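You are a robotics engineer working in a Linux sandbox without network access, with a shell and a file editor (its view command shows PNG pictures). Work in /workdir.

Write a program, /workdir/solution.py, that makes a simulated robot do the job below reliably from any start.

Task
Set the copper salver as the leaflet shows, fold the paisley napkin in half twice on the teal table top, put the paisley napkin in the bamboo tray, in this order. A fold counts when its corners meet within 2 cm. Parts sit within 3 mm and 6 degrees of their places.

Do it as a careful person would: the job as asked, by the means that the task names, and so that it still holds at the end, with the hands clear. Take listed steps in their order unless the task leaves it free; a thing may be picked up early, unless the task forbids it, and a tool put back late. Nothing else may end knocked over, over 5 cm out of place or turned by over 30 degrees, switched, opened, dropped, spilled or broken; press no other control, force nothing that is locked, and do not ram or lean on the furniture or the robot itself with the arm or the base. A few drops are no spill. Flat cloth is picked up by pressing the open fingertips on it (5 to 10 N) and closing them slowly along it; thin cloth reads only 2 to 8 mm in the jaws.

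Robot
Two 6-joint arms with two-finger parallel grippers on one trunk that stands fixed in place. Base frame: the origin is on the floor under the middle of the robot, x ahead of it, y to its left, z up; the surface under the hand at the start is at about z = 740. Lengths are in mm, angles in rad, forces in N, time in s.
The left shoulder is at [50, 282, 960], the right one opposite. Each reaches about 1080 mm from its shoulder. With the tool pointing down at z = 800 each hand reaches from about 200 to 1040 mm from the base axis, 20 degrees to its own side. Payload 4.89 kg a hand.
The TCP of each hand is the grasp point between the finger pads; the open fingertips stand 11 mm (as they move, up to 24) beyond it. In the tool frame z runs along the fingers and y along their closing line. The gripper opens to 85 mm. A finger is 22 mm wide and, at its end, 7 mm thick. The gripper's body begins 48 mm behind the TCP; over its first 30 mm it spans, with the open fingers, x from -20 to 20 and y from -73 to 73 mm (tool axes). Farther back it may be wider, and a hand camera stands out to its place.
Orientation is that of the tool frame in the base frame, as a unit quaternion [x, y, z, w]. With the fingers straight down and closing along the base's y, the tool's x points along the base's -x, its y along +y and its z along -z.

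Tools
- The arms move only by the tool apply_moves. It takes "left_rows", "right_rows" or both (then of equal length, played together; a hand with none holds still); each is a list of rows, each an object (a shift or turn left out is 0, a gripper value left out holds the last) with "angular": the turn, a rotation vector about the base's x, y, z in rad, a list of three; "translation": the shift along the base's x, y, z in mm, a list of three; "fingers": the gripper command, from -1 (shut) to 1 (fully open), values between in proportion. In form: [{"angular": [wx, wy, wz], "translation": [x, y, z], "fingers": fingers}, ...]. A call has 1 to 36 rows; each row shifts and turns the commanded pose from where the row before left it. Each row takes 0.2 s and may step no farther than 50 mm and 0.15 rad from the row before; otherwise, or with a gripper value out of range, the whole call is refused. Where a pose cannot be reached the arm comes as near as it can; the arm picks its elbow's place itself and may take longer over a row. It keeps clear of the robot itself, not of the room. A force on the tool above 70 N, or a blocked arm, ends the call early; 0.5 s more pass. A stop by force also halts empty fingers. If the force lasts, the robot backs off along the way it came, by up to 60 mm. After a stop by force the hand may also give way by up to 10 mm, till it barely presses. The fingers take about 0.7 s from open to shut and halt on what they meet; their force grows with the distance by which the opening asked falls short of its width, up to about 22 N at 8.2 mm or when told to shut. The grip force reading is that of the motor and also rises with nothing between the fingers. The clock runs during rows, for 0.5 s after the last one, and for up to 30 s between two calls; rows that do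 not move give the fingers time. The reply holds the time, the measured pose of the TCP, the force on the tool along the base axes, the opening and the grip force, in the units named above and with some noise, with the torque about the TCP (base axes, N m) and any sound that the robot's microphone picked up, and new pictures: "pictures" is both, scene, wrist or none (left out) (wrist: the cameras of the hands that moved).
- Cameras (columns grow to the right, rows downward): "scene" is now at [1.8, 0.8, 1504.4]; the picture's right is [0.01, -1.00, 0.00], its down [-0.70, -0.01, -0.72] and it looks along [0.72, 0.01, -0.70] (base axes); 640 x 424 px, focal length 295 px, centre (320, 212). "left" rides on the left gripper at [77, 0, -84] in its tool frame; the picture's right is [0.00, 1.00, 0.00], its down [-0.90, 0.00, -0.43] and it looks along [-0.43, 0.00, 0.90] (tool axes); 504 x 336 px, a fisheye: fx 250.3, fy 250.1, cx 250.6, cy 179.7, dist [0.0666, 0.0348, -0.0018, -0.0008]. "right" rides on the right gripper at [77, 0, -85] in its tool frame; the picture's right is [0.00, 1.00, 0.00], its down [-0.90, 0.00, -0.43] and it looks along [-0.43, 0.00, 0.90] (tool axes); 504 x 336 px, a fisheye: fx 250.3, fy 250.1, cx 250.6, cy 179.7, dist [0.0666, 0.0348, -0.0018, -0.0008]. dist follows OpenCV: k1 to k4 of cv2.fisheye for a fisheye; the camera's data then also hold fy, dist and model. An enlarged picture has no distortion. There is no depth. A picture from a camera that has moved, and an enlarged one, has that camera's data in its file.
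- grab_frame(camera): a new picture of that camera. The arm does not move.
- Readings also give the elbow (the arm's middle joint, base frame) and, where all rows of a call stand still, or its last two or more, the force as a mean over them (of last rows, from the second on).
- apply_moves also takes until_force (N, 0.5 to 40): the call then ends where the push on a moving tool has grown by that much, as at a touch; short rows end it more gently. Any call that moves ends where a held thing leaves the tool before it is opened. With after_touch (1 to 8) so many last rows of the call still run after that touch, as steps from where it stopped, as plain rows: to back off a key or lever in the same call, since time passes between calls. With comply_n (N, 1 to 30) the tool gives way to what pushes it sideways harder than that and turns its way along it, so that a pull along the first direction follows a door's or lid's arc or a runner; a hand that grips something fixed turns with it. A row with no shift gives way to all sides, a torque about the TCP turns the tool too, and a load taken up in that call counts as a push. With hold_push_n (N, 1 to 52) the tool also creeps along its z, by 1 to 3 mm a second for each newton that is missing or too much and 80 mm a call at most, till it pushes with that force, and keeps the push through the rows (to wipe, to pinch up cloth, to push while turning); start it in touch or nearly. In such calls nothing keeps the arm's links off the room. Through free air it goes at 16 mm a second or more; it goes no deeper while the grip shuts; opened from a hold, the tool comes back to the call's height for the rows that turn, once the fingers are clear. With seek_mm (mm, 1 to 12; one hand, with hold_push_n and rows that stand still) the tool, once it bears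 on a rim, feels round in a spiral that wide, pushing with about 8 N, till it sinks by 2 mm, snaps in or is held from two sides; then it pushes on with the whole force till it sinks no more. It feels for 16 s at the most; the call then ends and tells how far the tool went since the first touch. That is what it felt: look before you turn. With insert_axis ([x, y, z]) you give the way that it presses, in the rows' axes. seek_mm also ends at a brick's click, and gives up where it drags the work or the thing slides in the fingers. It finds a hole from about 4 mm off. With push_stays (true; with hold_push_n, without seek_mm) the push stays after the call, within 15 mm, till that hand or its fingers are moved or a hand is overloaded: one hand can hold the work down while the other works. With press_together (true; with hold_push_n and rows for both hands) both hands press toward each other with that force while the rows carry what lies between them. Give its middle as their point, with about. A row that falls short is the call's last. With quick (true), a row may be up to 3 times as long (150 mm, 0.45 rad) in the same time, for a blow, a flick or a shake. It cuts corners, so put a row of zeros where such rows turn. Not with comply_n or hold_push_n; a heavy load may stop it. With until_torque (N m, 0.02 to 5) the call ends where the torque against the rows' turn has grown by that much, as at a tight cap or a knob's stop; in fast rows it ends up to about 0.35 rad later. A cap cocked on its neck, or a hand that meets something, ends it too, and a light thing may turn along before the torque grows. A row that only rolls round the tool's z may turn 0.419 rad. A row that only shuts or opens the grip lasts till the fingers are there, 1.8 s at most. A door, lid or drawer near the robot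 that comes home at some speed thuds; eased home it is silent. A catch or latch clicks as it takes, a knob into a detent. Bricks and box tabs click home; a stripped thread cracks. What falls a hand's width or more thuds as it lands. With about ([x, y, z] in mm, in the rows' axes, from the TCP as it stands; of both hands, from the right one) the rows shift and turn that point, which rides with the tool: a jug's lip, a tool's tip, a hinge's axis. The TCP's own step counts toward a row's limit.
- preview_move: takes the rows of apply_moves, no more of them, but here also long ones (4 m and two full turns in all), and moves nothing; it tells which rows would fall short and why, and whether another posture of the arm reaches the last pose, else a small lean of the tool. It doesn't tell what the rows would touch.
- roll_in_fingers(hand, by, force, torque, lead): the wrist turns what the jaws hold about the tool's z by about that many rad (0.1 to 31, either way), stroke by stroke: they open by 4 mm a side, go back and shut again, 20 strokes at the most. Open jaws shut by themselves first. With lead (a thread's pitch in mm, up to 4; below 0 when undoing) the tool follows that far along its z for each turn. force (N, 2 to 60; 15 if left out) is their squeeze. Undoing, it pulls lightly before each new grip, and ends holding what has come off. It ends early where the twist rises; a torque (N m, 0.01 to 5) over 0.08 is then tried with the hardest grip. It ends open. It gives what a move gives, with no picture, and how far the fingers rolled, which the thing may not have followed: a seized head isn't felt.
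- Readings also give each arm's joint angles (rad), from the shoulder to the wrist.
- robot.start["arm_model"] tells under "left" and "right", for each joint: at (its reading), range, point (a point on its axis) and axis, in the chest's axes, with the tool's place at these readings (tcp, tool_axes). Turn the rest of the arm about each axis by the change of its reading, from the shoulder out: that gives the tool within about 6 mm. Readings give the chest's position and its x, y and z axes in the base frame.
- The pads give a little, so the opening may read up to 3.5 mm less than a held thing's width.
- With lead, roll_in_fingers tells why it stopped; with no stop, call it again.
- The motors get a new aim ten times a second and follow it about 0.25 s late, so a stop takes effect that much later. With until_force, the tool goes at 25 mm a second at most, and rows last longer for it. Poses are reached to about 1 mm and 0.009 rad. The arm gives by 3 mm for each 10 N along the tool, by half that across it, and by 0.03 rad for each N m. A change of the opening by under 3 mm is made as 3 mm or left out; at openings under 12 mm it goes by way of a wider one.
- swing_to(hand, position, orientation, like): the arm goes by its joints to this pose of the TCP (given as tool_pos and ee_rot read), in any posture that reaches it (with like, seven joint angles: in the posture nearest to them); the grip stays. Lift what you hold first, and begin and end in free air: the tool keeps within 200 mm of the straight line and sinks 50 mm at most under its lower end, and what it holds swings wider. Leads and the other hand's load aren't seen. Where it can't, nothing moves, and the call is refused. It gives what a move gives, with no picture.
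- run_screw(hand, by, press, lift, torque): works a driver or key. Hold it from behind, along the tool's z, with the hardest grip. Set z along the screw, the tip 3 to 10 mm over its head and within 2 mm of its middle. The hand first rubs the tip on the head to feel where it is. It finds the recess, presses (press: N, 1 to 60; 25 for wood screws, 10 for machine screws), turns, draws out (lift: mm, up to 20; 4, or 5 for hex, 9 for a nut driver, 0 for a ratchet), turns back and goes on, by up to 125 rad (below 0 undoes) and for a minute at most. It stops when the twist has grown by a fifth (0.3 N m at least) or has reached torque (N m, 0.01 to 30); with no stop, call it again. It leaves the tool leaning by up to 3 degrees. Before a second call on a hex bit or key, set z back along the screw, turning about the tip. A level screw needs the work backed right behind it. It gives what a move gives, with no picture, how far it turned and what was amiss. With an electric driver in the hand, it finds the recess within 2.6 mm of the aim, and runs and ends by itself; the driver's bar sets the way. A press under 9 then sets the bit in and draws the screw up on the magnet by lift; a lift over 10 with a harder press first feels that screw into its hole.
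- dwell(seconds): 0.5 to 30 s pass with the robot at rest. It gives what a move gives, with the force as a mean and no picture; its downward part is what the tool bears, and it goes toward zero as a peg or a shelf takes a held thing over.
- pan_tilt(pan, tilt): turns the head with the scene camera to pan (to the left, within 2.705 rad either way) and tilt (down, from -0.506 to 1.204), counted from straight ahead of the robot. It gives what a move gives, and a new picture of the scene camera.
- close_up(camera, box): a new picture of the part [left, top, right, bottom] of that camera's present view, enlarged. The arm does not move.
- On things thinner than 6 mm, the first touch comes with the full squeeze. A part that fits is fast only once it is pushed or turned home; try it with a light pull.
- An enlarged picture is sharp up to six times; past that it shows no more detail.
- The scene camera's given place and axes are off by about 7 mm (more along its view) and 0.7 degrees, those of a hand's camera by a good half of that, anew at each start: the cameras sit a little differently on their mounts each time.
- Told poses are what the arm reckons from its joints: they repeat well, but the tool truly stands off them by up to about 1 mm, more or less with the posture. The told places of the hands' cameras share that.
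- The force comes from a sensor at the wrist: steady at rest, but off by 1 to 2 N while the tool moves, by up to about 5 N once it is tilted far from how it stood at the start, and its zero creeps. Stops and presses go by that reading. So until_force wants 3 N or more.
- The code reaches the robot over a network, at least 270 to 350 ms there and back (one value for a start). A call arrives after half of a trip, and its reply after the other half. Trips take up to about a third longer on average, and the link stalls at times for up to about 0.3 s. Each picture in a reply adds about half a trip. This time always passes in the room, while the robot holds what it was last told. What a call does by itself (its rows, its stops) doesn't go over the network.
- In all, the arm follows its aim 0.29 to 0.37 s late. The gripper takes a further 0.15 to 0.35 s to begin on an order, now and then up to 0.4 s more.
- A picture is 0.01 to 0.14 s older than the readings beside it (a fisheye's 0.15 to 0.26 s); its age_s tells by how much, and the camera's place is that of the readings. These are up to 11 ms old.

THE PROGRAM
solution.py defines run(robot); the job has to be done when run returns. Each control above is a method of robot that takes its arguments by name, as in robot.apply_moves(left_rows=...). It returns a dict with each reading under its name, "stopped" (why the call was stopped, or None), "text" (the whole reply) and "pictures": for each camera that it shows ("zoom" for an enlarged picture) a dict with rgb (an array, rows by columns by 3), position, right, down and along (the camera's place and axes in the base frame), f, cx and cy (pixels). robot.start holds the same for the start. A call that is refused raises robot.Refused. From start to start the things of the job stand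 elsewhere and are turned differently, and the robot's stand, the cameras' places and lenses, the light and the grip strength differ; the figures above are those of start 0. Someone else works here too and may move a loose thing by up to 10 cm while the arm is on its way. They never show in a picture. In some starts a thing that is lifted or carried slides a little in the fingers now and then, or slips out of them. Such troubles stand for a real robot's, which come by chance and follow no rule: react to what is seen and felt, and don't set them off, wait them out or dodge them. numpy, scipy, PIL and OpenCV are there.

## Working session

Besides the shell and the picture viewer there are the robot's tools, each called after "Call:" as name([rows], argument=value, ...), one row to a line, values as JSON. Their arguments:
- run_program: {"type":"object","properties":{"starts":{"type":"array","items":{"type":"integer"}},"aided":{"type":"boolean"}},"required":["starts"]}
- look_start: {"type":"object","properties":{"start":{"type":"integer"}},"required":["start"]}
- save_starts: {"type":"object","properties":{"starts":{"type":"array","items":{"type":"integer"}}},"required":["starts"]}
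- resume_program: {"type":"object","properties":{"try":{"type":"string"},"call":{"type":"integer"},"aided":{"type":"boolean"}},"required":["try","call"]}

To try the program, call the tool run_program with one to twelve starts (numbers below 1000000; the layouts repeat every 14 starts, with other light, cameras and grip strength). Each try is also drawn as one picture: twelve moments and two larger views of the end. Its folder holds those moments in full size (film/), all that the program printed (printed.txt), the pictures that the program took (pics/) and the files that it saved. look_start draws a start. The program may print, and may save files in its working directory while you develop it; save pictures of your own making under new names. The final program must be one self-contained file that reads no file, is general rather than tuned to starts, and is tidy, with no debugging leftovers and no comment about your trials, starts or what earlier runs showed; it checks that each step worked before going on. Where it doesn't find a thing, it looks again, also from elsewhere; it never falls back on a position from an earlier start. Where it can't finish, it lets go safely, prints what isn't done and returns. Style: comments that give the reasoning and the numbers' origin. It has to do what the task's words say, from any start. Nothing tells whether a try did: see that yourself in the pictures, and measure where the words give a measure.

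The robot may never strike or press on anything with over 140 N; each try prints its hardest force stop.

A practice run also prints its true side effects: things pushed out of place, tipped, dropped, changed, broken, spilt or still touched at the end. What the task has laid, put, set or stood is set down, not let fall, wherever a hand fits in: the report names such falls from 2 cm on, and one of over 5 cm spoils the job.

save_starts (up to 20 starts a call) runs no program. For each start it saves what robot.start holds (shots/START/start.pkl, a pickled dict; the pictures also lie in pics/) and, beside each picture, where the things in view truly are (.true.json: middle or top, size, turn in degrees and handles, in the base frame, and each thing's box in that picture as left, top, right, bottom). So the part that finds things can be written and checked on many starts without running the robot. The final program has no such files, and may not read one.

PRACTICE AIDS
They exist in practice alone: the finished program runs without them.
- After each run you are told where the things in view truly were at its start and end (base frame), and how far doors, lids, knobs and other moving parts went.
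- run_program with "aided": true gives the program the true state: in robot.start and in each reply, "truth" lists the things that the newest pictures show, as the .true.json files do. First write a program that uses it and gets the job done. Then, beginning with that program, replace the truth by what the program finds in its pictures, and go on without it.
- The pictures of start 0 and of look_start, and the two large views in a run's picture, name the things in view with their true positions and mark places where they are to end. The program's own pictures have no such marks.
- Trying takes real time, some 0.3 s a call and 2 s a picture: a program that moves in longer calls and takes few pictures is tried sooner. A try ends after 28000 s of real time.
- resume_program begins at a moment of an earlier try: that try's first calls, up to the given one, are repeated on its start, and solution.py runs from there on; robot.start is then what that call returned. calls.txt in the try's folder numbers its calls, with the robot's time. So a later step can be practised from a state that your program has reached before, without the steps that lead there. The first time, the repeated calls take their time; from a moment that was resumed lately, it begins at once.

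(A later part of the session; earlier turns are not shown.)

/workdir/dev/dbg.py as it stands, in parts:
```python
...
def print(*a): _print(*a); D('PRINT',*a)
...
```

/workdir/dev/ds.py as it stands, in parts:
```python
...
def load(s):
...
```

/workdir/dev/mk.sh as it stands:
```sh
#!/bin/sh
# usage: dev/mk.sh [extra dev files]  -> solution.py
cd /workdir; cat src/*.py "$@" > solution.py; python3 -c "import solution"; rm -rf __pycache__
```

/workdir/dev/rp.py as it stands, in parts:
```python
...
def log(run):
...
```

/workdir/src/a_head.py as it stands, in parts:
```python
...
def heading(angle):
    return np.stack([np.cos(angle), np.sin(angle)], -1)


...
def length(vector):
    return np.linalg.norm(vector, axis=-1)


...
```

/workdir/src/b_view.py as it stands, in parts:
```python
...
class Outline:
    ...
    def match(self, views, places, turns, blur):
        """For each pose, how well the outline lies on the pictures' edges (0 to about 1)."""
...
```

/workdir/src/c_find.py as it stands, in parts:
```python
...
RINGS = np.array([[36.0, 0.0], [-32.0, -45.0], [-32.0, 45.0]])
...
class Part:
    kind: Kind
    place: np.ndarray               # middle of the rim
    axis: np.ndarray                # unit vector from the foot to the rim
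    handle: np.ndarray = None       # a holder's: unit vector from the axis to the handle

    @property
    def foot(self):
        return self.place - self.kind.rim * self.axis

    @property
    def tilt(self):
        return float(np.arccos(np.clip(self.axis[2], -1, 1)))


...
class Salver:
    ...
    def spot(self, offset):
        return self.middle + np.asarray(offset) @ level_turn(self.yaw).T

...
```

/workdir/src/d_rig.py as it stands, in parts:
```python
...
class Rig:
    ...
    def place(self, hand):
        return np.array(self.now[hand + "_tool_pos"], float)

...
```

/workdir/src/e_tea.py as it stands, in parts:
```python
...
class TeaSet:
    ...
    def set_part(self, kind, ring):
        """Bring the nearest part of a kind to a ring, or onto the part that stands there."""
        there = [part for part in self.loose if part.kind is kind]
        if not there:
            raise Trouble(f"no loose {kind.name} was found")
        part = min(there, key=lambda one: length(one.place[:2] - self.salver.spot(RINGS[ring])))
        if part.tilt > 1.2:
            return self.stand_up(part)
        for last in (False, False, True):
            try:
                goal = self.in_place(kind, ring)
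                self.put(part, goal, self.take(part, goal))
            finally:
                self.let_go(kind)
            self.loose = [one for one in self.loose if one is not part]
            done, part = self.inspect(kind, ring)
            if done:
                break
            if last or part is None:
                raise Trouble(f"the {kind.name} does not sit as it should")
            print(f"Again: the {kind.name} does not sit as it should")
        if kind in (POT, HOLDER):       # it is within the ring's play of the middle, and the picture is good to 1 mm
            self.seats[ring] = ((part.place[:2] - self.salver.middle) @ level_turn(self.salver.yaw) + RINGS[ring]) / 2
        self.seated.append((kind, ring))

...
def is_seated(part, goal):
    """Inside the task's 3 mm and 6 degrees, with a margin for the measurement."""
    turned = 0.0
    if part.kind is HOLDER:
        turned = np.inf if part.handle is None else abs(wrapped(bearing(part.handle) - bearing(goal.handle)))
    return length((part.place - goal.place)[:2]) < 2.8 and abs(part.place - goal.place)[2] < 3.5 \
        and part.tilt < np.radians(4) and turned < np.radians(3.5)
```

View /workdir/m0.png

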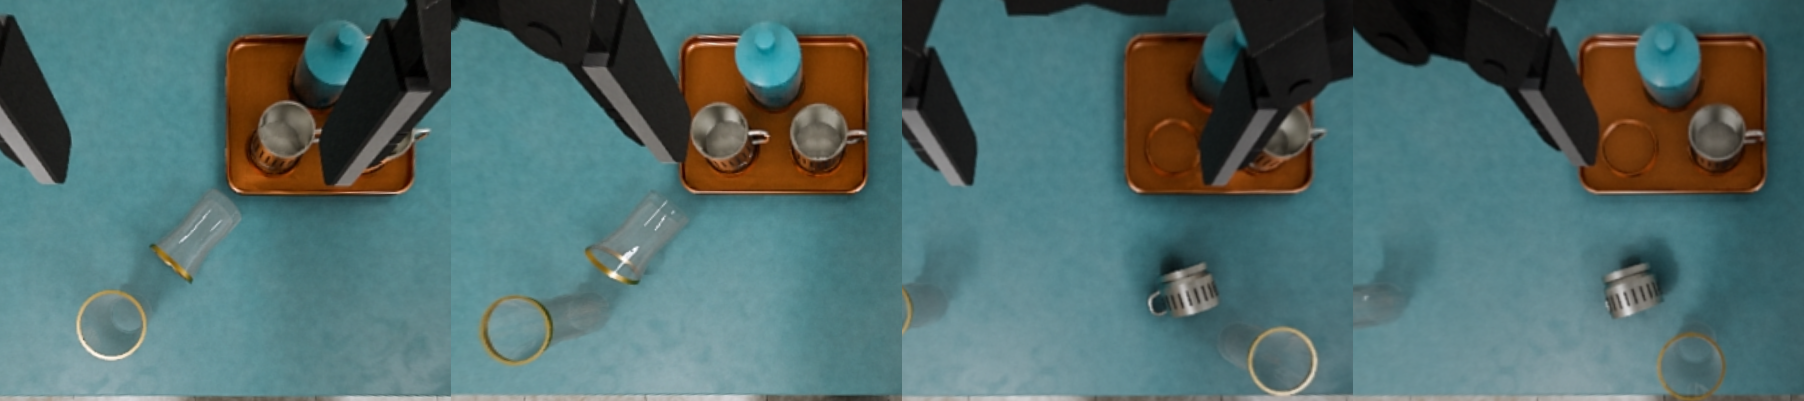

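```bash
cd /workdir; python3 - <<'E'
p='src/e_tea.py'; s=open(p).read()
a='''        """Bring the nearest part of a kind to a ring, or onto the part that stands there."""
'''
b='''        """Bring the nearest part of a kind to a ring, or onto the part that stands there.
        A fallen glass needs much room round it, so it waits till the other one is out of the way."""
'''
assert a in s; s=s.replace(a,b)
a='''        part = min(there, key=lambda one: length(one.place[:2] - self.salver.spot(RINGS[ring])))
        if part.tilt > 1.2:
'''
b='''        part = min(there, key=lambda one: (one.fallen, length(one.place[:2] - self.salver.spot(RINGS[ring]))))
        if part.fallen:
'''
assert a in s; s=s.replace(a,b); open(p,'w').write(s)
p='src/c_find.py'; s=open(p).read()
a='''        return float(np.arccos(np.clip(self.axis[2], -1, 1)))
'''
b=a+'''
    @property
    def fallen(self):
        return self.tilt > 1.2
'''
assert a in s; s=s.replace(a,b); open(p,'w').write(s)
E
grep -E 'inspect|measure_salver|aligned|lower' runs/053_start22/dbg.txt | awk '$1>200 && $1<350' | cut -c1-170 | head -40
cat > dev/g12.py <<'E'
exec(open('/workdir/dev/rp.py').read())
rows={}
for run in sorted(glob.glob('/workdir/runs/053_*'))+sorted(glob.glob('/workdir/runs/031_*')):
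    L=pickle.load(open(run+'/log.pkl','rb'))
    es=[e for e in L if e['truth'] and e['cam']=='left' and 'measure_salver' in e['tag']]
    e=es[-1]; s=[t for x in L if x['truth'] and x['n']<=e['n'] for t in x['truth'] if t['name']=='copper salver'][-1]
    out=[]
    for t in e['truth']:
        p=np.array(t['centre'][:2])-s['centre'][:2]
        if t['name'] in('sugar pot','sugar pot lid','glass holder','guest glass') and abs(p).max()<70:
            if t['name']=='glass holder': p=p-9.3*heading(np.radians(t['yaw']))
            d=p-RINGS[length(RINGS-p).argmin()]; rows.setdefault(t['name'],[]).append(d); out.append(t['name'][-3:]+str(d.round(1)))
    print(run[-11:],s['centre'][:2],s['yaw'],*out)
for k,v in rows.items(): print(k,np.mean(v,0),np.std(v,0))
E
python3 dev/g12.py
```

```text
201 lower True [ 0.83 -0.53  2.29] True
205 fit_salver measure_salver 0.72 [877.5 178.7] -0.14 ERR [-0.5 -1.3]
206 fit_standing inspect lid 0.65 [916.3  178.61 787.  ] tilt 0. ERR [-0.7  -1.39  0.5 ] 0 cpu 0.1
208 fit_salver measure_salver 0.72 [877.8 178.8] -0.64 ERR [-0.2 -1.2]
232 fit_salver measure_salver 0.6 [876.9 178.7] 0.43 ERR [-1.1 -1.3]
252 fit_salver measure_salver 0.62 [877.7 178.7] -0.21 ERR [-0.3 -1.3]
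253 fit_standing inspect lid 0.63 [916.4  178.67 787.  ] tilt 0. ERR [-0.6  -1.33  0.5 ] 0 cpu 0.1
269 aligned [ 0.18  1.35 37.75] [0. 0.]
271 lower True [0.28 1.25 1.15] True
275 fit_salver measure_salver 0.68 [877.8 178.9] -0.5 ERR [-0.2 -1.1]
276 fit_standing inspect glass holder 0.67 [845.21 134.68 784.  ] tilt 0. ERR [-0.79 -0.62  0.  ] 0 cpu 0.1
278 fit_salver measure_salver 0.7 [877.9 178.7] -0.43 ERR [-0.1 -1.3]
302 fit_salver measure_salver 0.67 [877.5 178.9] -0.64 ERR [-0.5 -1.1]
316 fit_salver measure_salver 0.67 [877.9 178.8] -0.43 ERR [-0.1 -1.2]
317 fit_standing inspect lid 0.63 [916.6  178.63 787.  ] tilt 0. ERR [-0.4  -1.37  0.5 ] 0 cpu 0.1
319 fit_salver measure_salver 0.68 [877.7 178.9] -0.5 ERR [-0.3 -1.1]
320 fit_standing inspect glass holder 0.66 [845.21 134.68 784.  ] tilt 0. ERR [-0.79 -0.62  0.  ] 0 cpu 0.1
335 aligned [ 1.5  -0.89 37.87] [0. 0.]
339 lower False [ 1.3  -1.39 12.87] False
342 aligned [ 0.46 -0.19 12.77] [0. 0.]
344 lower True [ 0.56 -0.49  1.27] True
348 fit_salver measure_salver 0.69 [877.7 178.5] -0.57 ERR [-0.3 -1.5]
349 fit_standing inspect glass holder 0.61 [846.35 224.12 784.  ] tilt 0. ERR [-0.65 -0.18  0.  ] 0 cpu 0.1Traceback (most recent call last):
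  File "/workdir/dev/g12.py", line 9, in <module>
    p=np.array(t['centre'][:2])-s['centre'][:2]
               ~^^^^^^^^^^
KeyError: 'centre'
```

```bash
cd /workdir; grep -E 'inspect|measure_salver|aligned|lower|fit_held' runs/053_start22/dbg.txt | awk '$1>135 && $1<207' | cut -c1-170 | tail -14; sed -i "s/        p=np.array(t\['centre'\]\[:2\])-s/        if 'centre' not in t: continue\n        p=np.array(t['centre'][:2])-s/" dev/g12.py; python3 dev/g12.py
```

```text
139 aligned [ 0.48  0.26 37.53] [0. 0.]
141 lower True [0.68 0.29 2.23] True
145 fit_salver measure_salver 0.7 [877.6 178.7] -0.5 ERR [-0.4 -1.3]
146 fit_standing inspect sugar pot 0.55 [914.8  179.79 784.  ] tilt 0. ERR [-0.2  -1.21  0.  ] 0 cpu 0.1
148 fit_salver measure_salver 0.73 [877.7 178.8] -0.21 ERR [-0.3 -1.2]
170 fit_salver measure_salver 0.71 [877.9 178.9] -0.43 ERR [-0.1 -1.1]
184 fit_salver measure_salver 0.7 [877.8 178.8] -0.72 ERR [-0.2 -1.2]
185 fit_standing inspect sugar pot 0.55 [915.   179.95 784.  ] tilt 0. ERR [-0.   -1.05  0.  ] 0 cpu 0.1
197 fit_held measure_held lid 0.32 [914.99 177.81 810.89] tilt 0.62 ERR [-3.01 -1.19  3.39] 1 cpu 0.2
198 aligned [-0.37 -0.23 24.19] [0. 0.]
201 fit_held measure_held lid 0.41 [915.19 178.42 789.29] tilt 0.62 ERR [-1.81 -1.58  1.79] 1 cpu 0.2
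201 lower True [ 0.83 -0.53  2.29] True
205 fit_salver measure_salver 0.72 [877.5 178.7] -0.14 ERR [-0.5 -1.3]
206 fit_standing inspect lid 0.65 [916.3  178.61 787.  ] tilt 0. ERR [-0.7  -1.39  0.5 ] 0 cpu 0.1
053_start14 [878.0, 180.0] -90.0 der[1.3 0.3] ass[1. 0.] der[-1.  -0.7] ass[0. 0.] pot[ 0. -1.] lid[1. 0.]
053_start16 [878.0, 230.0] -90.0 der[1.2 0.3] ass[2. 0.] der[ 1.2 -0.7] ass[2. 1.] pot[1. 0.] lid[1. 0.]
053_start18 [878.0, 180.0] -90.0 der[ 1.  -0.7] der[ 0.8 -0.7] pot[1. 0.] lid[1. 1.]
053_start20 [878.0, 280.0] -90.0 der[0.5 0.3] ass[1. 1.] der[ 1.7 -0.7] ass[2. 0.] pot[1. 0.] lid[1. 0.]
053_start22 [878.0, 180.0] -90.0 der[ 1.  -0.7] ass[2. 0.] der[1.  0.3] ass[1. 1.] pot[2. 1.] lid[3. 0.]
053_start24 [928.0, 380.0] -90.0 der[ 1.8 -0.7] ass[1. 0.] der[ 1.  -0.7] ass[1. 0.] pot[0. 0.] lid[0. 0.]
053_start26 [879.0, 180.0] -90.0 der[ 0.  -0.7] pot[0. 0.] lid[1. 0.]
053_start27 [928.0, 280.0] -90.0 der[1.2 1.3] ass[1. 1.] der[-0.2  0.3] ass[0. 1.] pot[1. 0.] lid[ 1. -1.]
031_start19 [878.0, 280.0] -90.0 der[ 1.3 -0.7] ass[3. 0.] der[ 1.7 -0.7] ass[2. 0.] pot[2. 0.] lid[2. 0.]
031_start49 [928.0, 180.0] -90.0 der[ 1.2 -0.7] ass[1. 0.] der[ 0.2 -0.7] ass[0. 0.] pot[ 0. -1.] lid[1. 0.]
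031_start50 [878.0, 180.0] -90.0 der[ 1.2 -0.7] ass[2. 0.] der[1.2 0.3] ass[1. 1.] pot[1. 0.] lid[2. 0.]
031_start51 [878.0, 180.0] -90.0 der[1.3 0.3] ass[2. 0.] der[ 1.7 -0.7] ass[2. 0.] pot[1. 0.] lid[2. 0.]
031_start52 [928.0, 380.0] -90.0 der[1.2 0.3] ass[ 2. -1.] der[ 1.  -0.7] pot[1. 0.] lid[1. 0.]
031_start53 [878.0, 180.0] -90.0 der[1.2 0.3] ass[2. 1.] der[ 1.3 -0.7] ass[2. 0.] pot[2. 0.] lid[2. 0.]
031_start54 [879.0, 180.0] -90.0 der[ 0.2 -0.7] ass[1. 0.] der[1.2 0.3] ass[1. 1.] pot[ 0. -1.] lid[ 1. -1.]
031_start55 [928.0, 280.0] -90.0 der[ 1.2 -0.7] ass[2. 0.] der[ 1.8 -0.7] ass[2. 0.] pot[ 0. -1.] lid[ 0. -1.]
glass holder [ 1.   -0.32] [0.61 0.55]
guest glass [1.44 0.26] [0.74 0.52]
sugar pot [ 0.81 -0.19] [0.73 0.53]
sugar pot lid [ 1.25 -0.12] [0.75 0.48]
```

```bash
cd /workdir; cat > dev/g13.py <<'E'
import glob,re,numpy as np
np.set_printoptions(precision=2,suppress=True)
num=lambda s:np.array(s.split(),float)
R={}
for run in sorted(glob.glob('/workdir/runs/05[23]_*'))+sorted(glob.glob('/workdir/runs/042_*')):
    al=lo=sal=None; kind=None
    for l in open(run+'/dbg.txt'):
        m=re.match(r'\d+ aligned \[(.*?)\] \[(.*?)\]',l)
        if m: al=num(m[1])[:2]-num(m[2])
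        m=re.match(r'\d+ lower True \[(.*?)\]',l)
        if m: lo=num(m[1])[:2]
        m=re.match(r'\d+ fit_salver measure_salver \S+ \[(.*?)\] (\S+)',l)
        if m: sal=num(m[1]); yaw=np.radians(float(m[2]))
        m=re.match(r'\d+ fit_standing inspect (.*?) ([\d.]+) \[(.*?)\]',l)
        if m and lo is not None:
            p=num(m[3])[:2]-sal; p=np.array([[np.cos(yaw),np.sin(yaw)],[-np.sin(yaw),np.cos(yaw)]])@p
            r=np.array([[36,0],[-32,-45],[-32,45.]]); d=p-r[np.linalg.norm(r-p,axis=1).argmin()]
            R.setdefault(m[1],[]).append([*al,*lo,*d]); lo=None
for k,v in R.items():
    v=np.array(v); print(k,len(v),'mean',v.mean(0),'sd',v.std(0),'max',np.sort(np.linalg.norm(v[:,4:],axis=1))[-4:])
E
python3 dev/g13.py
```

```text
sugar pot 32 mean [ 0.06 -0.16  0.26 -0.18  0.09  0.26] sd [0.65 0.4  0.62 0.39 0.86 0.49] max [1.61 1.85 1.9  2.25]
lid 32 mean [ 0.11 -0.13  0.25 -0.23  0.82  0.23] sd [0.31 0.47 0.42 0.42 0.74 0.51] max [1.84 1.85 2.35 2.8 ]
glass holder 64 mean [-0.06  0.1  -0.01  0.03  0.32  0.37] sd [0.49 0.49 0.49 0.49 0.6  0.52] max [1.54 1.56 1.86 2.03]
glass 60 mean [ 0.24 -0.04  0.58 -0.03  0.81  0.15] sd [0.75 0.68 0.7  0.64 0.57 0.58] max [1.82 1.91 2.42 2.53]
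```

```bash
cd /workdir; sed -i 's/return length((part.place - goal.place)\[:2\]) < 2.8 and/return length((part.place - goal.place)[:2]) < 2.5 and/' src/e_tea.py; grep -n '< 2.5 and' src/e_tea.py; dev/mk.sh; awk 'length>120' solution.py; grep -n -i -E 'truth|debug|pickle|open\(|start [0-9]|run [0-9]|trial|earlier run' solution.py; wc -l solution.py; md5sum solution.py
python3 - <<'E'
import ast,re
src=open('/workdir/solution.py').read(); t=ast.parse(src)
names=[n.name for n in ast.walk(t) if isinstance(n,(ast.FunctionDef,ast.ClassDef))]+[x.id for n in t.body if isinstance(n,ast.Assign) for tt in n.targets for x in ast.walk(tt) if isinstance(x,ast.Name)]+[a.asname or a.name for n in t.body if isinstance(n,(ast.Import,ast.ImportFrom)) for a in n.names]
print('unused:',[n for n in names if len(re.findall(r'\b'+re.escape(n)+r'\b',src))<2])
for f in ast.walk(t):
    if isinstance(f,ast.FunctionDef):
        st={n.id for n in ast.walk(f) if isinstance(n,ast.Name) and isinstance(n.ctx,ast.Store)}|{a.arg for a in f.args.args}; ld={n.id for n in ast.walk(f) if isinstance(n,ast.Name) and isinstance(n.ctx,ast.Load)}
        if st-ld-{'_','self'}: print(f.name,st-ld)
E
rm -rf dev/src_054; cp -r src dev/src_054
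```

```text
477:    return length((part.place - goal.place)[:2]) < 2.5 and abs(part.place - goal.place)[2] < 3.5 \
1772 solution.py
208ba8fc9d8ace6952ed9ee47fadbaa4  solution.py
unused: ['run']
```

Call:
run_program(starts=[112,118,120,121,122,123,124,125,127,128,129,130])

```text
start 112: the program ran to its end; ended at 672 s after 312 calls; force stops 0; side effects: none; picture: runs/054_start112/film.png
truly, at the start (base frame, mm): glass holder middle [730.0, 412.0, 760.0], turned 16.0 degrees; guest glass middle [853.0, 381.0, 780.0], turned 100.0 degrees; glass holder middle [740.0, 170.0, 760.0], turned 85.0 degrees; guest glass middle [657.0, 194.0, 780.0], turned -88.0 degrees; sugar pot middle [726.0, 67.0, 760.0], turned 111.0 degrees; sugar pot lid middle [628.0, 111.0, 755.0], turned 106.0 degrees; paisley napkin middle [830.0, -179.0, 740.0], its own corners [[651.0, -4.0, 741.0], [658.0, -347.0, 741.0], [1000.0, -347.0, 741.0], [993.0, -3.0, 741.0]], 100% lying open; teal table top top [963.0, -150.0, 740.0], turned -90.0 degrees; guest basket top [866.0, -507.0, 745.0], turned -89.0 degrees; copper salver middle [878.0, 180.0, 746.0], turned -90.0 degrees
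truly, at the end (base frame, mm): glass holder middle [847.0, 216.0, 764.0], turned -91.0 degrees; guest glass middle [848.0, 226.0, 794.0], turned 89.0 degrees; glass holder middle [847.0, 126.0, 764.0], turned -91.0 degrees; guest glass middle [848.0, 136.0, 794.0], turned -88.0 degrees; sugar pot middle [915.0, 180.0, 764.0], turned 119.0 degrees; sugar pot lid middle [916.0, 180.0, 792.0], turned 116.0 degrees; paisley napkin middle [866.0, -508.0, 749.0], its own corners [[953.0, -589.0, 748.0], [944.0, -587.0, 747.0], [951.0, -588.0, 746.0], [952.0, -580.0, 750.0]], 28% lying open; teal table top top [963.0, -150.0, 740.0], turned -90.0 degrees; guest basket top [866.0, -507.0, 745.0], turned -89.0 degrees
Again: the glass holder is no longer where it was seen
Done: the salver is set and the napkin lies folded twice in the tray.

start 118: the program ran to its end; ended at 633 s after 290 calls; force stops 0; side effects: none; picture: runs/054_start118/film.png
truly, at the start (base frame, mm): glass holder middle [686.0, 448.0, 760.0], turned 107.0 degrees; guest glass middle [783.0, 547.0, 780.0], turned 114.0 degrees; glass holder middle [751.0, 348.0, 760.0], turned 87.0 degrees; guest glass middle [631.0, 284.0, 780.0], turned -144.0 degrees; sugar pot middle [748.0, 164.0, 760.0], turned -95.0 degrees; sugar pot lid middle [658.0, 193.0, 755.0], turned -97.0 degrees; paisley napkin middle [788.0, -70.0, 740.0], its own corners [[606.0, 102.0, 741.0], [620.0, -241.0, 741.0], [961.0, -235.0, 741.0], [947.0, 109.0, 741.0]], 100% lying open; teal table top top [963.0, -50.0, 740.0], turned -90.0 degrees; guest basket top [875.0, -435.0, 745.0], turned -82.0 degrees; copper salver middle [878.0, 280.0, 746.0], turned -90.0 degrees
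truly, at the end (base frame, mm): glass holder middle [847.0, 315.0, 764.0], turned -91.0 degrees; guest glass middle [848.0, 325.0, 794.0], turned 93.0 degrees; glass holder middle [847.0, 226.0, 764.0], turned -90.0 degrees; guest glass middle [847.0, 236.0, 794.0], turned -149.0 degrees; sugar pot middle [914.0, 280.0, 764.0], turned -85.0 degrees; sugar pot lid middle [915.0, 279.0, 792.0], turned -87.0 degrees; paisley napkin middle [876.0, -434.0, 749.0], its own corners [[972.0, -502.0, 748.0], [970.0, -497.0, 747.0], [970.0, -500.0, 746.0], [967.0, -488.0, 755.0]], 27% lying open; teal table top top [963.0, -50.0, 740.0], turned -90.0 degrees; guest basket top [875.0, -435.0, 745.0], turned -82.0 degrees
Done: the salver is set and the napkin lies folded twice in the tray.

start 120: the program ran to its end; ended at 623 s after 286 calls; force stops 0; side effects: none; picture: runs/054_start120/film.png
truly, at the start (base frame, mm): glass holder middle [850.0, 386.0, 760.0], turned 134.0 degrees; guest glass middle [683.0, 355.0, 780.0], turned -88.0 degrees; glass holder middle [695.0, 191.0, 760.0], turned 89.0 degrees; guest glass middle [713.0, 88.0, 780.0], turned -1.0 degrees; sugar pot middle [605.0, 250.0, 760.0], turned -120.0 degrees; sugar pot lid middle [637.0, 105.0, 755.0], turned -88.0 degrees; paisley napkin middle [840.0, -158.0, 740.0], its own corners [[664.0, 20.0, 741.0], [666.0, -324.0, 741.0], [1007.0, -328.0, 741.0], [1005.0, 15.0, 741.0]], 100% lying open; teal table top top [963.0, -150.0, 740.0], turned -90.0 degrees; guest basket top [871.0, -462.0, 745.0], turned -90.0 degrees; copper salver middle [878.0, 180.0, 746.0], turned -90.0 degrees; bamboo tray middle [871.0, -462.0, 754.0], turned -90.0 degrees
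truly, at the end (base frame, mm): glass holder middle [847.0, 215.0, 764.0], turned -91.0 degrees; guest glass middle [848.0, 225.0, 794.0], turned -99.0 degrees; glass holder middle [845.0, 126.0, 764.0], turned -91.0 degrees; guest glass middle [846.0, 135.0, 794.0], turned 3.0 degrees; sugar pot middle [915.0, 180.0, 764.0], turned -125.0 degrees; sugar pot lid middle [916.0, 180.0, 792.0], turned -79.0 degrees; paisley napkin middle [867.0, -461.0, 749.0], its own corners [[956.0, -540.0, 747.0], [943.0, -537.0, 747.0], [950.0, -540.0, 746.0], [955.0, -533.0, 748.0]], 28% lying open; teal table top top [963.0, -150.0, 740.0], turned -90.0 degrees; guest basket top [871.0, -462.0, 745.0], turned -90.0 degrees
Done: the salver is set and the napkin lies folded twice in the tray.

start 121: the program ran to its end; ended at 614 s after 286 calls; force stops 0; side effects: none; picture: runs/054_start121/film.png
truly, at the start (base frame, mm): glass holder middle [867.0, 338.0, 760.0], turned 56.0 degrees; guest glass middle [669.0, 267.0, 780.0], turned -84.0 degrees; glass holder middle [750.0, 181.0, 760.0], turned 92.0 degrees; guest glass middle [653.0, 358.0, 780.0], turned 156.0 degrees; sugar pot middle [649.0, 180.0, 760.0], turned -82.0 degrees; sugar pot lid middle [650.0, 65.0, 755.0], turned 54.0 degrees; paisley napkin middle [851.0, -175.0, 740.0], its own corners [[683.0, 11.0, 741.0], [670.0, -333.0, 741.0], [1011.0, -353.0, 741.0], [1024.0, -9.0, 741.0]], 100% lying open; teal table top top [963.0, -150.0, 740.0], turned -90.0 degrees; guest basket top [839.0, -517.0, 745.0], turned -94.0 degrees; bamboo tray middle [839.0, -517.0, 754.0], turned -94.0 degrees; copper salver middle [878.0, 180.0, 746.0], turned -90.0 degrees
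truly, at the end (base frame, mm): glass holder middle [846.0, 216.0, 764.0], turned -91.0 degrees; guest glass middle [847.0, 134.0, 794.0], turned -94.0 degrees; glass holder middle [846.0, 124.0, 764.0], turned -90.0 degrees; guest glass middle [847.0, 225.0, 794.0], turned 146.0 degrees; sugar pot middle [914.0, 179.0, 764.0], turned -82.0 degrees; sugar pot lid middle [914.0, 180.0, 792.0], turned 70.0 degrees; paisley napkin middle [835.0, -514.0, 749.0], its own corners [[917.0, -602.0, 750.0], [905.0, -595.0, 749.0], [912.0, -599.0, 746.0], [919.0, -587.0, 750.0]], 26% lying open; teal table top top [963.0, -150.0, 740.0], turned -90.0 degrees; guest basket top [839.0, -517.0, 745.0], turned -94.0 degrees; bamboo tray middle [839.0, -517.0, 754.0], turned -94.0 degrees
Done: the salver is set and the napkin lies folded twice in the tray.

start 122: the program ran to its end; ended at 695 s after 312 calls; force stops 0; side effects: none; picture: runs/054_start122/film.png
truly, at the start (base frame, mm): glass holder middle [786.0, 558.0, 760.0], turned -169.0 degrees; guest glass middle [700.0, 456.0, 780.0], turned 104.0 degrees; glass holder middle [771.0, 351.0, 760.0], turned 91.0 degrees; guest glass middle [687.0, 372.0, 780.0], turned -85.0 degrees; sugar pot middle [767.0, 257.0, 760.0], turned 94.0 degrees; sugar pot lid middle [681.0, 287.0, 755.0], turned -115.0 degrees; paisley napkin middle [880.0, 20.0, 740.0], its own corners [[705.0, 199.0, 741.0], [705.0, -144.0, 741.0], [1046.0, -151.0, 741.0], [1046.0, 192.0, 741.0]], 100% lying open; teal table top top [1013.0, 50.0, 740.0], turned -90.0 degrees; guest basket top [913.0, -329.0, 745.0], turned -79.0 degrees; bamboo tray middle [913.0, -329.0, 754.0], turned -79.0 degrees; copper salver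 middle [928.0, 380.0, 746.0], turned -90.0 degrees
truly, at the end (base frame, mm): glass holder middle [898.0, 415.0, 764.0], turned -90.0 degrees; guest glass middle [898.0, 425.0, 794.0], turned 100.0 degrees; glass holder middle [898.0, 325.0, 764.0], turned -90.0 degrees; guest glass middle [898.0, 335.0, 794.0], turned -90.0 degrees; sugar pot middle [966.0, 380.0, 764.0], turned 108.0 degrees; sugar pot lid middle [966.0, 380.0, 792.0], turned -109.0 degrees; paisley napkin middle [904.0, -328.0, 749.0], its own corners [[1006.0, -395.0, 747.0], [1002.0, -388.0, 746.0], [999.0, -392.0, 746.0], [994.0, -381.0, 750.0]], 27% lying open; teal table top top [1013.0, 50.0, 740.0], turned -90.0 degrees; guest basket top [913.0, -329.0, 745.0], turned -79.0 degrees
Again: the sugar pot is no longer where it was seen
Done: the salver is set and the napkin lies folded twice in the tray.

start 123: the program ran to its end; ended at 724 s after 329 calls; force stops 0; side effects: none; picture: runs/054_start123/film.png
truly, at the start (base frame, mm): glass holder middle [687.0, 423.0, 760.0], turned 91.0 degrees; guest glass middle [826.0, 379.0, 780.0], turned 127.0 degrees; glass holder middle [670.0, 179.0, 760.0], turned 77.0 degrees; guest glass middle [721.0, 315.0, 780.0], turned -89.0 degrees; sugar pot middle [735.0, 83.0, 760.0], turned -92.0 degrees; sugar pot lid middle [648.0, 69.0, 755.0], turned -90.0 degrees; paisley napkin middle [819.0, -131.0, 740.0], its own corners [[630.0, 33.0, 741.0], [658.0, -309.0, 741.0], [999.0, -288.0, 741.0], [971.0, 54.0, 741.0]], 100% lying open; teal table top top [963.0, -150.0, 740.0], turned -90.0 degrees; guest basket top [791.0, -551.0, 745.0], turned -100.0 degrees; copper salver middle [878.0, 180.0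, 746.0], turned -90.0 degrees; bamboo tray middle [791.0, -551.0, 754.0], turned -100.0 degrees
truly, at the end (base frame, mm): glass holder middle [847.0, 216.0, 764.0], turned -92.0 degrees; guest glass middle [848.0, 226.0, 794.0], turned 117.0 degrees; glass holder middle [846.0, 126.0, 764.0], turned -90.0 degrees; guest glass middle [847.0, 136.0, 794.0], turned -105.0 degrees; sugar pot middle [915.0, 179.0, 764.0], turned -82.0 degrees; sugar pot lid middle [915.0, 179.0, 792.0], turned -75.0 degrees; paisley napkin middle [655.0, -540.0, 740.0], its own corners [[585.0, -746.0, 740.0], [585.0, -435.0, 598.0], [580.0, -524.0, 733.0], [861.0, -606.0, 746.0]], 50% lying open; teal table top top [963.0, -150.0, 740.0], turned -90.0 degrees; guest basket top [791.0, -551.0, 745.0], turned -100.0 degrees; bamboo tray middle [791.0, -551.0, 754.0], turned -100.0 degrees
Again: the glass holder is no longer where it was seen
Stopped, as the napkin was not found in the shape that it should have. Not done: put it in the tray.

start 124: the program ran to its end; ended at 624 s after 284 calls; force stops 0; side effects: none; picture: runs/054_start124/film.png
truly, at the start (base frame, mm): glass holder middle [813.0, 332.0, 760.0], turned 154.0 degrees; guest glass middle [792.0, 436.0, 780.0], turned 169.0 degrees; glass holder middle [735.0, 219.0, 760.0], turned 89.0 degrees; guest glass middle [645.0, 157.0, 780.0], turned -143.0 degrees; sugar pot middle [738.0, 95.0, 760.0], turned 10.0 degrees; sugar pot lid middle [688.0, 311.0, 755.0], turned 112.0 degrees; paisley napkin middle [854.0, -165.0, 740.0], its own corners [[674.0, 9.0, 741.0], [683.0, -334.0, 741.0], [1025.0, -332.0, 741.0], [1016.0, 11.0, 741.0]], 100% lying open; teal table top top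 [963.0, -150.0, 740.0], turned -90.0 degrees; guest basket top [831.0, -522.0, 745.0], turned -110.0 degrees; bamboo tray middle [831.0, -522.0, 754.0], turned -110.0 degrees; copper salver middle [878.0, 180.0, 746.0], turned -90.0 degrees
truly, at the end (base frame, mm): glass holder middle [847.0, 215.0, 764.0], turned -91.0 degrees; guest glass middle [848.0, 225.0, 794.0], turned 154.0 degrees; glass holder middle [846.0, 126.0, 764.0], turned -91.0 degrees; guest glass middle [846.0, 136.0, 794.0], turned -144.0 degrees; sugar pot middle [914.0, 179.0, 764.0], turned 20.0 degrees; sugar pot lid middle [915.0, 179.0, 792.0], turned 103.0 degrees; paisley napkin middle [835.0, -522.0, 749.0], its own corners [[888.0, -631.0, 748.0], [881.0, -624.0, 747.0], [883.0, -627.0, 746.0], [886.0, -619.0, 749.0]], 27% lying open; teal table top top [963.0, -150.0, 740.0], turned -90.0 degrees; guest basket top [831.0, -522.0, 745.0], turned -110.0 degrees; bamboo tray middle [831.0, -522.0, 754.0], turned -110.0 degrees
Done: the salver is set and the napkin lies folded twice in the tray.

start 125: the program ran to its end; ended at 651 s after 290 calls; force stops 0; side effects: none; picture: runs/054_start125/film.png
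truly, at the start (base frame, mm): glass holder middle [893.0, 524.0, 760.0], turned 155.0 degrees; guest glass middle [688.0, 351.0, 780.0], turned -88.0 degrees; glass holder middle [792.0, 409.0, 760.0], turned 171.0 degrees; guest glass middle [730.0, 264.0, 780.0], turned 105.0 degrees; sugar pot middle [788.0, 170.0, 760.0], turned -106.0 degrees; sugar pot lid middle [697.0, 166.0, 755.0], turned -118.0 degrees; paisley napkin middle [889.0, -87.0, 740.0], its own corners [[711.0, 89.0, 741.0], [717.0, -254.0, 741.0], [1058.0, -255.0, 741.0], [1052.0, 88.0, 741.0]], 100% lying open; teal table top top [1013.0, -50.0, 740.0], turned -90.0 degrees; guest basket top [930.0, -466.0, 745.0], turned -95.0 degrees
truly, at the end (base frame, mm): glass holder middle [897.0, 316.0, 764.0], turned -90.0 degrees; guest glass middle [897.0, 326.0, 794.0], turned -92.0 degrees; glass holder middle [897.0, 225.0, 764.0], turned -89.0 degrees; guest glass middle [897.0, 235.0, 794.0], turned 106.0 degrees; sugar pot middle [964.0, 280.0, 764.0], turned -95.0 degrees; sugar pot lid middle [965.0, 281.0, 792.0], turned -108.0 degrees; paisley napkin middle [917.0, -461.0, 749.0], its own corners [[998.0, -549.0, 748.0], [990.0, -547.0, 747.0], [996.0, -548.0, 746.0], [994.0, -537.0, 749.0]], 27% lying open; teal table top top [1013.0, -50.0, 740.0], turned -90.0 degrees; guest basket top [930.0, -466.0, 745.0], turned -95.0 degrees
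Done: the salver is set and the napkin lies folded twice in the tray.

start 127: the program ran to its end; ended at 719 s after 331 calls; force stops 0; side effects: none; picture: runs/054_start127/film.png
truly, at the start (base frame, mm): glass holder middle [898.0, 386.0, 760.0], turned 142.0 degrees; guest glass middle [674.0, 375.0, 780.0], turned -159.0 degrees; glass holder middle [738.0, 134.0, 760.0], turned 89.0 degrees; guest glass middle [645.0, 181.0, 780.0], turned 70.0 degrees; sugar pot middle [747.0, 46.0, 760.0], turned -88.0 degrees; sugar pot lid middle [646.0, 69.0, 755.0], turned -104.0 degrees; paisley napkin middle [814.0, -178.0, 740.0], its own corners [[626.0, -13.0, 741.0], [652.0, -355.0, 741.0], [993.0, -336.0, 741.0], [966.0, 5.0, 741.0]], 100% lying open; teal table top top [963.0, -150.0, 740.0], turned -90.0 degrees; guest basket top [765.0, -528.0, 745.0], turned -79.0 degrees; copper salver middle [878.0, 180.0, 746.0], turned -90.0 degrees; bamboo tray middle [765.0, -528.0, 754.0], turned -79.0 degrees
truly, at the end (base frame, mm): glass holder middle [847.0, 215.0, 764.0], turned -93.0 degrees; guest glass middle [848.0, 224.0, 794.0], turned -174.0 degrees; glass holder middle [848.0, 125.0, 764.0], turned -89.0 degrees; guest glass middle [848.0, 134.0, 794.0], turned 70.0 degrees; sugar pot middle [914.0, 180.0, 764.0], turned -70.0 degrees; sugar pot lid middle [915.0, 181.0, 792.0], turned -90.0 degrees; paisley napkin middle [766.0, -529.0, 749.0], its own corners [[858.0, -609.0, 747.0], [851.0, -605.0, 746.0], [848.0, -607.0, 746.0], [853.0, -593.0, 749.0]], 27% lying open; teal table top top [963.0, -150.0, 740.0], turned -90.0 degrees; guest basket top [765.0, -528.0, 745.0], turned -79.0 degrees; bamboo tray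 middle [765.0, -528.0, 754.0], turned -79.0 degrees
Done: the salver is set and the napkin lies folded twice in the tray.

start 128: the program ran to its end; ended at 684 s after 312 calls; force stops 0; side effects: none; picture: runs/054_start128/film.png
truly, at the start (base frame, mm): glass holder middle [760.0, 402.0, 760.0], turned 39.0 degrees; guest glass middle [638.0, 257.0, 780.0], turned 109.0 degrees; glass holder middle [730.0, 264.0, 760.0], turned 115.0 degrees; guest glass middle [718.0, 495.0, 780.0], turned 66.0 degrees; sugar pot middle [729.0, 101.0, 760.0], turned -82.0 degrees; sugar pot lid middle [637.0, 122.0, 755.0], turned -25.0 degrees; paisley napkin middle [826.0, -108.0, 740.0], its own corners [[644.0, 64.0, 741.0], [658.0, -280.0, 741.0], [999.0, -272.0, 741.0], [985.0, 71.0, 741.0]], 100% lying open; teal table top top [963.0, -100.0, 740.0], turned -90.0 degrees; guest basket top [911.0, -446.0, 745.0], turned -105.0 degrees
truly, at the end (base frame, mm): glass holder middle [846.0, 266.0, 764.0], turned -93.0 degrees; guest glass middle [847.0, 185.0, 794.0], turned 105.0 degrees; glass holder middle [847.0, 176.0, 764.0], turned -89.0 degrees; guest glass middle [847.0, 276.0, 794.0], turned 44.0 degrees; sugar pot middle [915.0, 230.0, 764.0], turned -72.0 degrees; sugar pot lid middle [916.0, 231.0, 792.0], turned -15.0 degrees; paisley napkin middle [909.0, -445.0, 749.0], its own corners [[974.0, -545.0, 748.0], [966.0, -540.0, 747.0], [974.0, -543.0, 746.0], [974.0, -531.0, 749.0]], 27% lying open; teal table top top [963.0, -100.0, 740.0], turned -90.0 degrees; guest basket top [911.0, -446.0, 745.0], turned -105.0 degrees
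Again: the glass holder does not sit as it should
Done: the salver is set and the napkin lies folded twice in the tray.

start 129: the program ran to its end; ended at 666 s after 307 calls; force stops 0; side effects: none; picture: runs/054_start129/film.png
truly, at the start (base frame, mm): glass holder middle [829.0, 556.0, 760.0], turned -104.0 degrees; guest glass middle [721.0, 548.0, 780.0], turned -74.0 degrees; glass holder middle [794.0, 395.0, 760.0], turned 116.0 degrees; guest glass middle [685.0, 387.0, 780.0], turned -90.0 degrees; sugar pot middle [790.0, 289.0, 760.0], turned -95.0 degrees; sugar pot lid middle [687.0, 315.0, 755.0], turned -89.0 degrees; paisley napkin middle [902.0, 22.0, 740.0], its own corners [[716.0, 190.0, 741.0], [738.0, -153.0, 741.0], [1079.0, -139.0, 741.0], [1057.0, 204.0, 741.0]], 100% lying open; teal table top top [1013.0, 50.0, 740.0], turned -90.0 degrees; guest basket top [794.0, -310.0, 745.0], turned -93.0 degrees; bamboo tray middle [794.0, -310.0, 754.0], turned -93.0 degrees; copper salver middle [928.0, 380.0, 746.0], turned -90.0 degrees
truly, at the end (base frame, mm): glass holder middle [897.0, 416.0, 764.0], turned -92.0 degrees; guest glass middle [898.0, 426.0, 794.0], turned -88.0 degrees; glass holder middle [897.0, 325.0, 764.0], turned -88.0 degrees; guest glass middle [897.0, 335.0, 794.0], turned -95.0 degrees; sugar pot middle [965.0, 380.0, 764.0], turned -85.0 degrees; sugar pot lid middle [966.0, 380.0, 792.0], turned -85.0 degrees; paisley napkin middle [793.0, -309.0, 749.0], its own corners [[877.0, -393.0, 748.0], [872.0, -389.0, 747.0], [874.0, -392.0, 746.0], [871.0, -384.0, 749.0]], 26% lying open; teal table top top [1013.0, 50.0, 740.0], turned -90.0 degrees; guest basket top [794.0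, -310.0, 745.0], turned -93.0 degrees
Again: the sugar pot is no longer where it was seen
Done: the salver is set and the napkin lies folded twice in the tray.

start 130: the program ran to its end; ended at 704 s after 314 calls; force stops 0; side effects: none; picture: runs/054_start130/film.png
truly, at the start (base frame, mm): glass holder middle [809.0, 417.0, 760.0], turned -174.0 degrees; guest glass middle [634.0, 338.0, 780.0], turned -35.0 degrees; glass holder middle [749.0, 235.0, 760.0], turned 101.0 degrees; guest glass middle [668.0, 218.0, 780.0], turned -112.0 degrees; sugar pot middle [744.0, 107.0, 760.0], turned 123.0 degrees; sugar pot lid middle [642.0, 70.0, 755.0], turned -75.0 degrees; paisley napkin middle [855.0, -157.0, 740.0], its own corners [[676.0, 18.0, 741.0], [684.0, -325.0, 741.0], [1025.0, -325.0, 741.0], [1018.0, 19.0, 741.0]], 100% lying open; teal table top top [963.0, -150.0, 740.0], turned -90.0 degrees; guest basket top [893.0, -513.0, 745.0], turned -103.0 degrees
truly, at the end (base frame, mm): glass holder middle [846.0, 215.0, 764.0], turned -93.0 degrees; guest glass middle [847.0, 225.0, 794.0], turned -40.0 degrees; glass holder middle [847.0, 126.0, 764.0], turned -92.0 degrees; guest glass middle [847.0, 135.0, 794.0], turned -113.0 degrees; sugar pot middle [913.0, 181.0, 764.0], turned 125.0 degrees; sugar pot lid middle [914.0, 181.0, 792.0], turned -64.0 degrees; paisley napkin middle [895.0, -513.0, 749.0], its own corners [[963.0, -612.0, 748.0], [954.0, -606.0, 747.0], [960.0, -609.0, 746.0], [963.0, -599.0, 749.0]], 27% lying open; teal table top top [963.0, -150.0, 740.0], turned -90.0 degrees; guest basket top [893.0, -513.0, 745.0], turned -103.0 degrees
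Again: the sugar pot is no longer where it was seen
Done: the salver is set and the napkin lies folded twice in the tray.
```

```bash
cd /workdir; ls runs/054_start123/pics | tail -22 | tr '\n' ' '; ls runs/054_start123/film; tail -48 runs/054_start123/calls.txt | cut -c1-150; cat dev/pm.py
```

```text
329_zoom.json 329_zoom.png 330_zoom.json 330_zoom.png 335_zoom.json 335_zoom.png 337_right.json 337_right.png 345_zoom.json 345_zoom.png 351_zoom.json 351_zoom.png 358_zoom.json 358_zoom.png 369_zoom.json 369_zoom.png 371_zoom.json 371_zoom.png 373_zoom.json 373_zoom.png 375_zoom.json 375_zoom.png 00_0s.png
01_23s.png
02_65s.png
03_90s.png
04_118s.png
05_171s.png
06_227s.png
07_317s.png
08_393s.png
09_476s.png
10_671s.png
11_724s.png
282 589.9 s apply_moves
283 592.6 s apply_moves
284 597.0 s apply_moves
285 597.4 s close_up
286 598.0 s close_up
287 602.6 s apply_moves
288 604.7 s apply_moves
289 608.0 s apply_moves
290 613.0 s apply_moves
291 613.4 s close_up
292 617.9 s apply_moves
293 618.2 s grab_frame
294 625.4 s apply_moves
295 627.4 s apply_moves
296 635.6 s apply_moves
297 638.6 s apply_moves
298 640.8 s apply_moves
299 643.2 s apply_moves
300 643.5 s close_up
301 648.4 s apply_moves
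302 650.5 s apply_moves
303 653.0 s apply_moves
304 655.2 s apply_moves
305 659.6 s apply_moves
306 660.0 s close_up
307 664.9 s apply_moves
308 666.9 s apply_moves
309 668.8 s apply_moves
310 671.0 s apply_moves
311 675.4 s apply_moves
312 675.8 s close_up
313 683.7 s apply_moves
314 685.7 s apply_moves
315 687.7 s apply_moves
316 690.2 s apply_moves
317 698.4 s apply_moves
318 699.8 s apply_moves
319 702.0 s apply_moves
320 705.2 s apply_moves
321 709.4 s apply_moves
322 709.8 s close_up
323 712.5 s apply_moves
324 712.9 s close_up
325 715.9 s apply_moves
326 716.2 s close_up
327 718.7 s apply_moves
328 719.1 s close_up
329 723.4 s apply_moves
# usage: pm.py cols width run/pic ... -> m0.png (montage of saved pictures)
import sys,cv2,numpy as np,glob
cols,w=int(sys.argv[1]),int(sys.argv[2]); ims=[]
for a in sys.argv[3:]:
    r,n=a.split(':')
    for k in n.split(','):
        f=glob.glob('/workdir/runs/%s/pics/%03d_*.png'%(r,int(k)))[0]; im=cv2.imread(f)
        im=cv2.resize(im,(w,int(w*im.shape[0]/im.shape[1])),interpolation=cv2.INTER_AREA)
        cv2.putText(im,r[-2:]+':'+k,(4,16),0,0.55,(0,0,255),2); ims.append(im)
h=max(i.shape[0] for i in ims); ims=[np.pad(i,((0,h-i.shape[0]),(0,0),(0,0))) for i in ims]; ims+=[ims[0]*0]*(-len(ims)%cols)
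cv2.imwrite('/workdir/m0.png',np.vstack([np.hstack(ims[i:i+cols]) for i in range(0,len(ims),cols)]))
```

View /workdir/runs/054_start123/film.png

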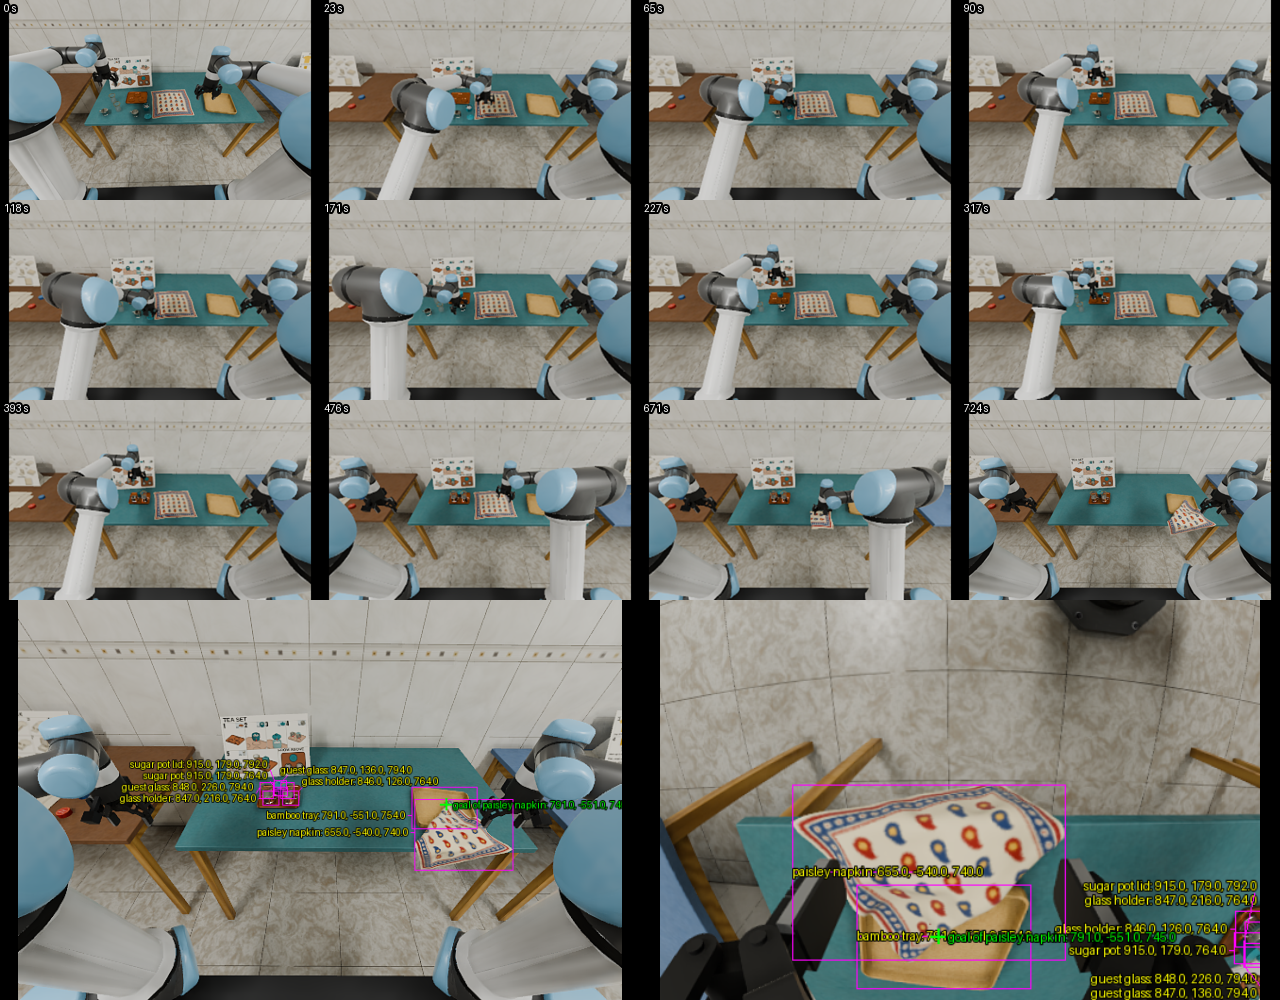

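```bash
cd /workdir; python3 dev/pm.py 3 500 054_start123:335,345,351,358,369,371; for r in 112 118 120 121 122 124 125 127 128 129 130; do ls runs/054_start$r/pics/*png | tail -5 | xargs -n1 basename | tr '\n' ' '; echo $r; done
```

```text
328_right.png 336_zoom.png 343_zoom.png 354_zoom.png 356_right.png 112
306_right.png 313_zoom.png 320_zoom.png 331_zoom.png 333_right.png 118
301_right.png 309_zoom.png 315_zoom.png 326_zoom.png 328_right.png 120
301_right.png 309_zoom.png 315_zoom.png 326_zoom.png 328_right.png 121
329_right.png 336_zoom.png 343_zoom.png 354_zoom.png 356_right.png 122
299_right.png 307_zoom.png 314_zoom.png 325_zoom.png 327_right.png 124
307_right.png 315_zoom.png 322_zoom.png 333_zoom.png 335_right.png 125
349_right.png 357_zoom.png 363_zoom.png 374_zoom.png 376_right.png 127
328_right.png 336_zoom.png 343_zoom.png 354_zoom.png 356_right.png 128
323_right.png 331_zoom.png 338_zoom.png 349_zoom.png 351_right.png 129
331_right.png 339_zoom.png 346_zoom.png 357_zoom.png 359_right.png 130
```

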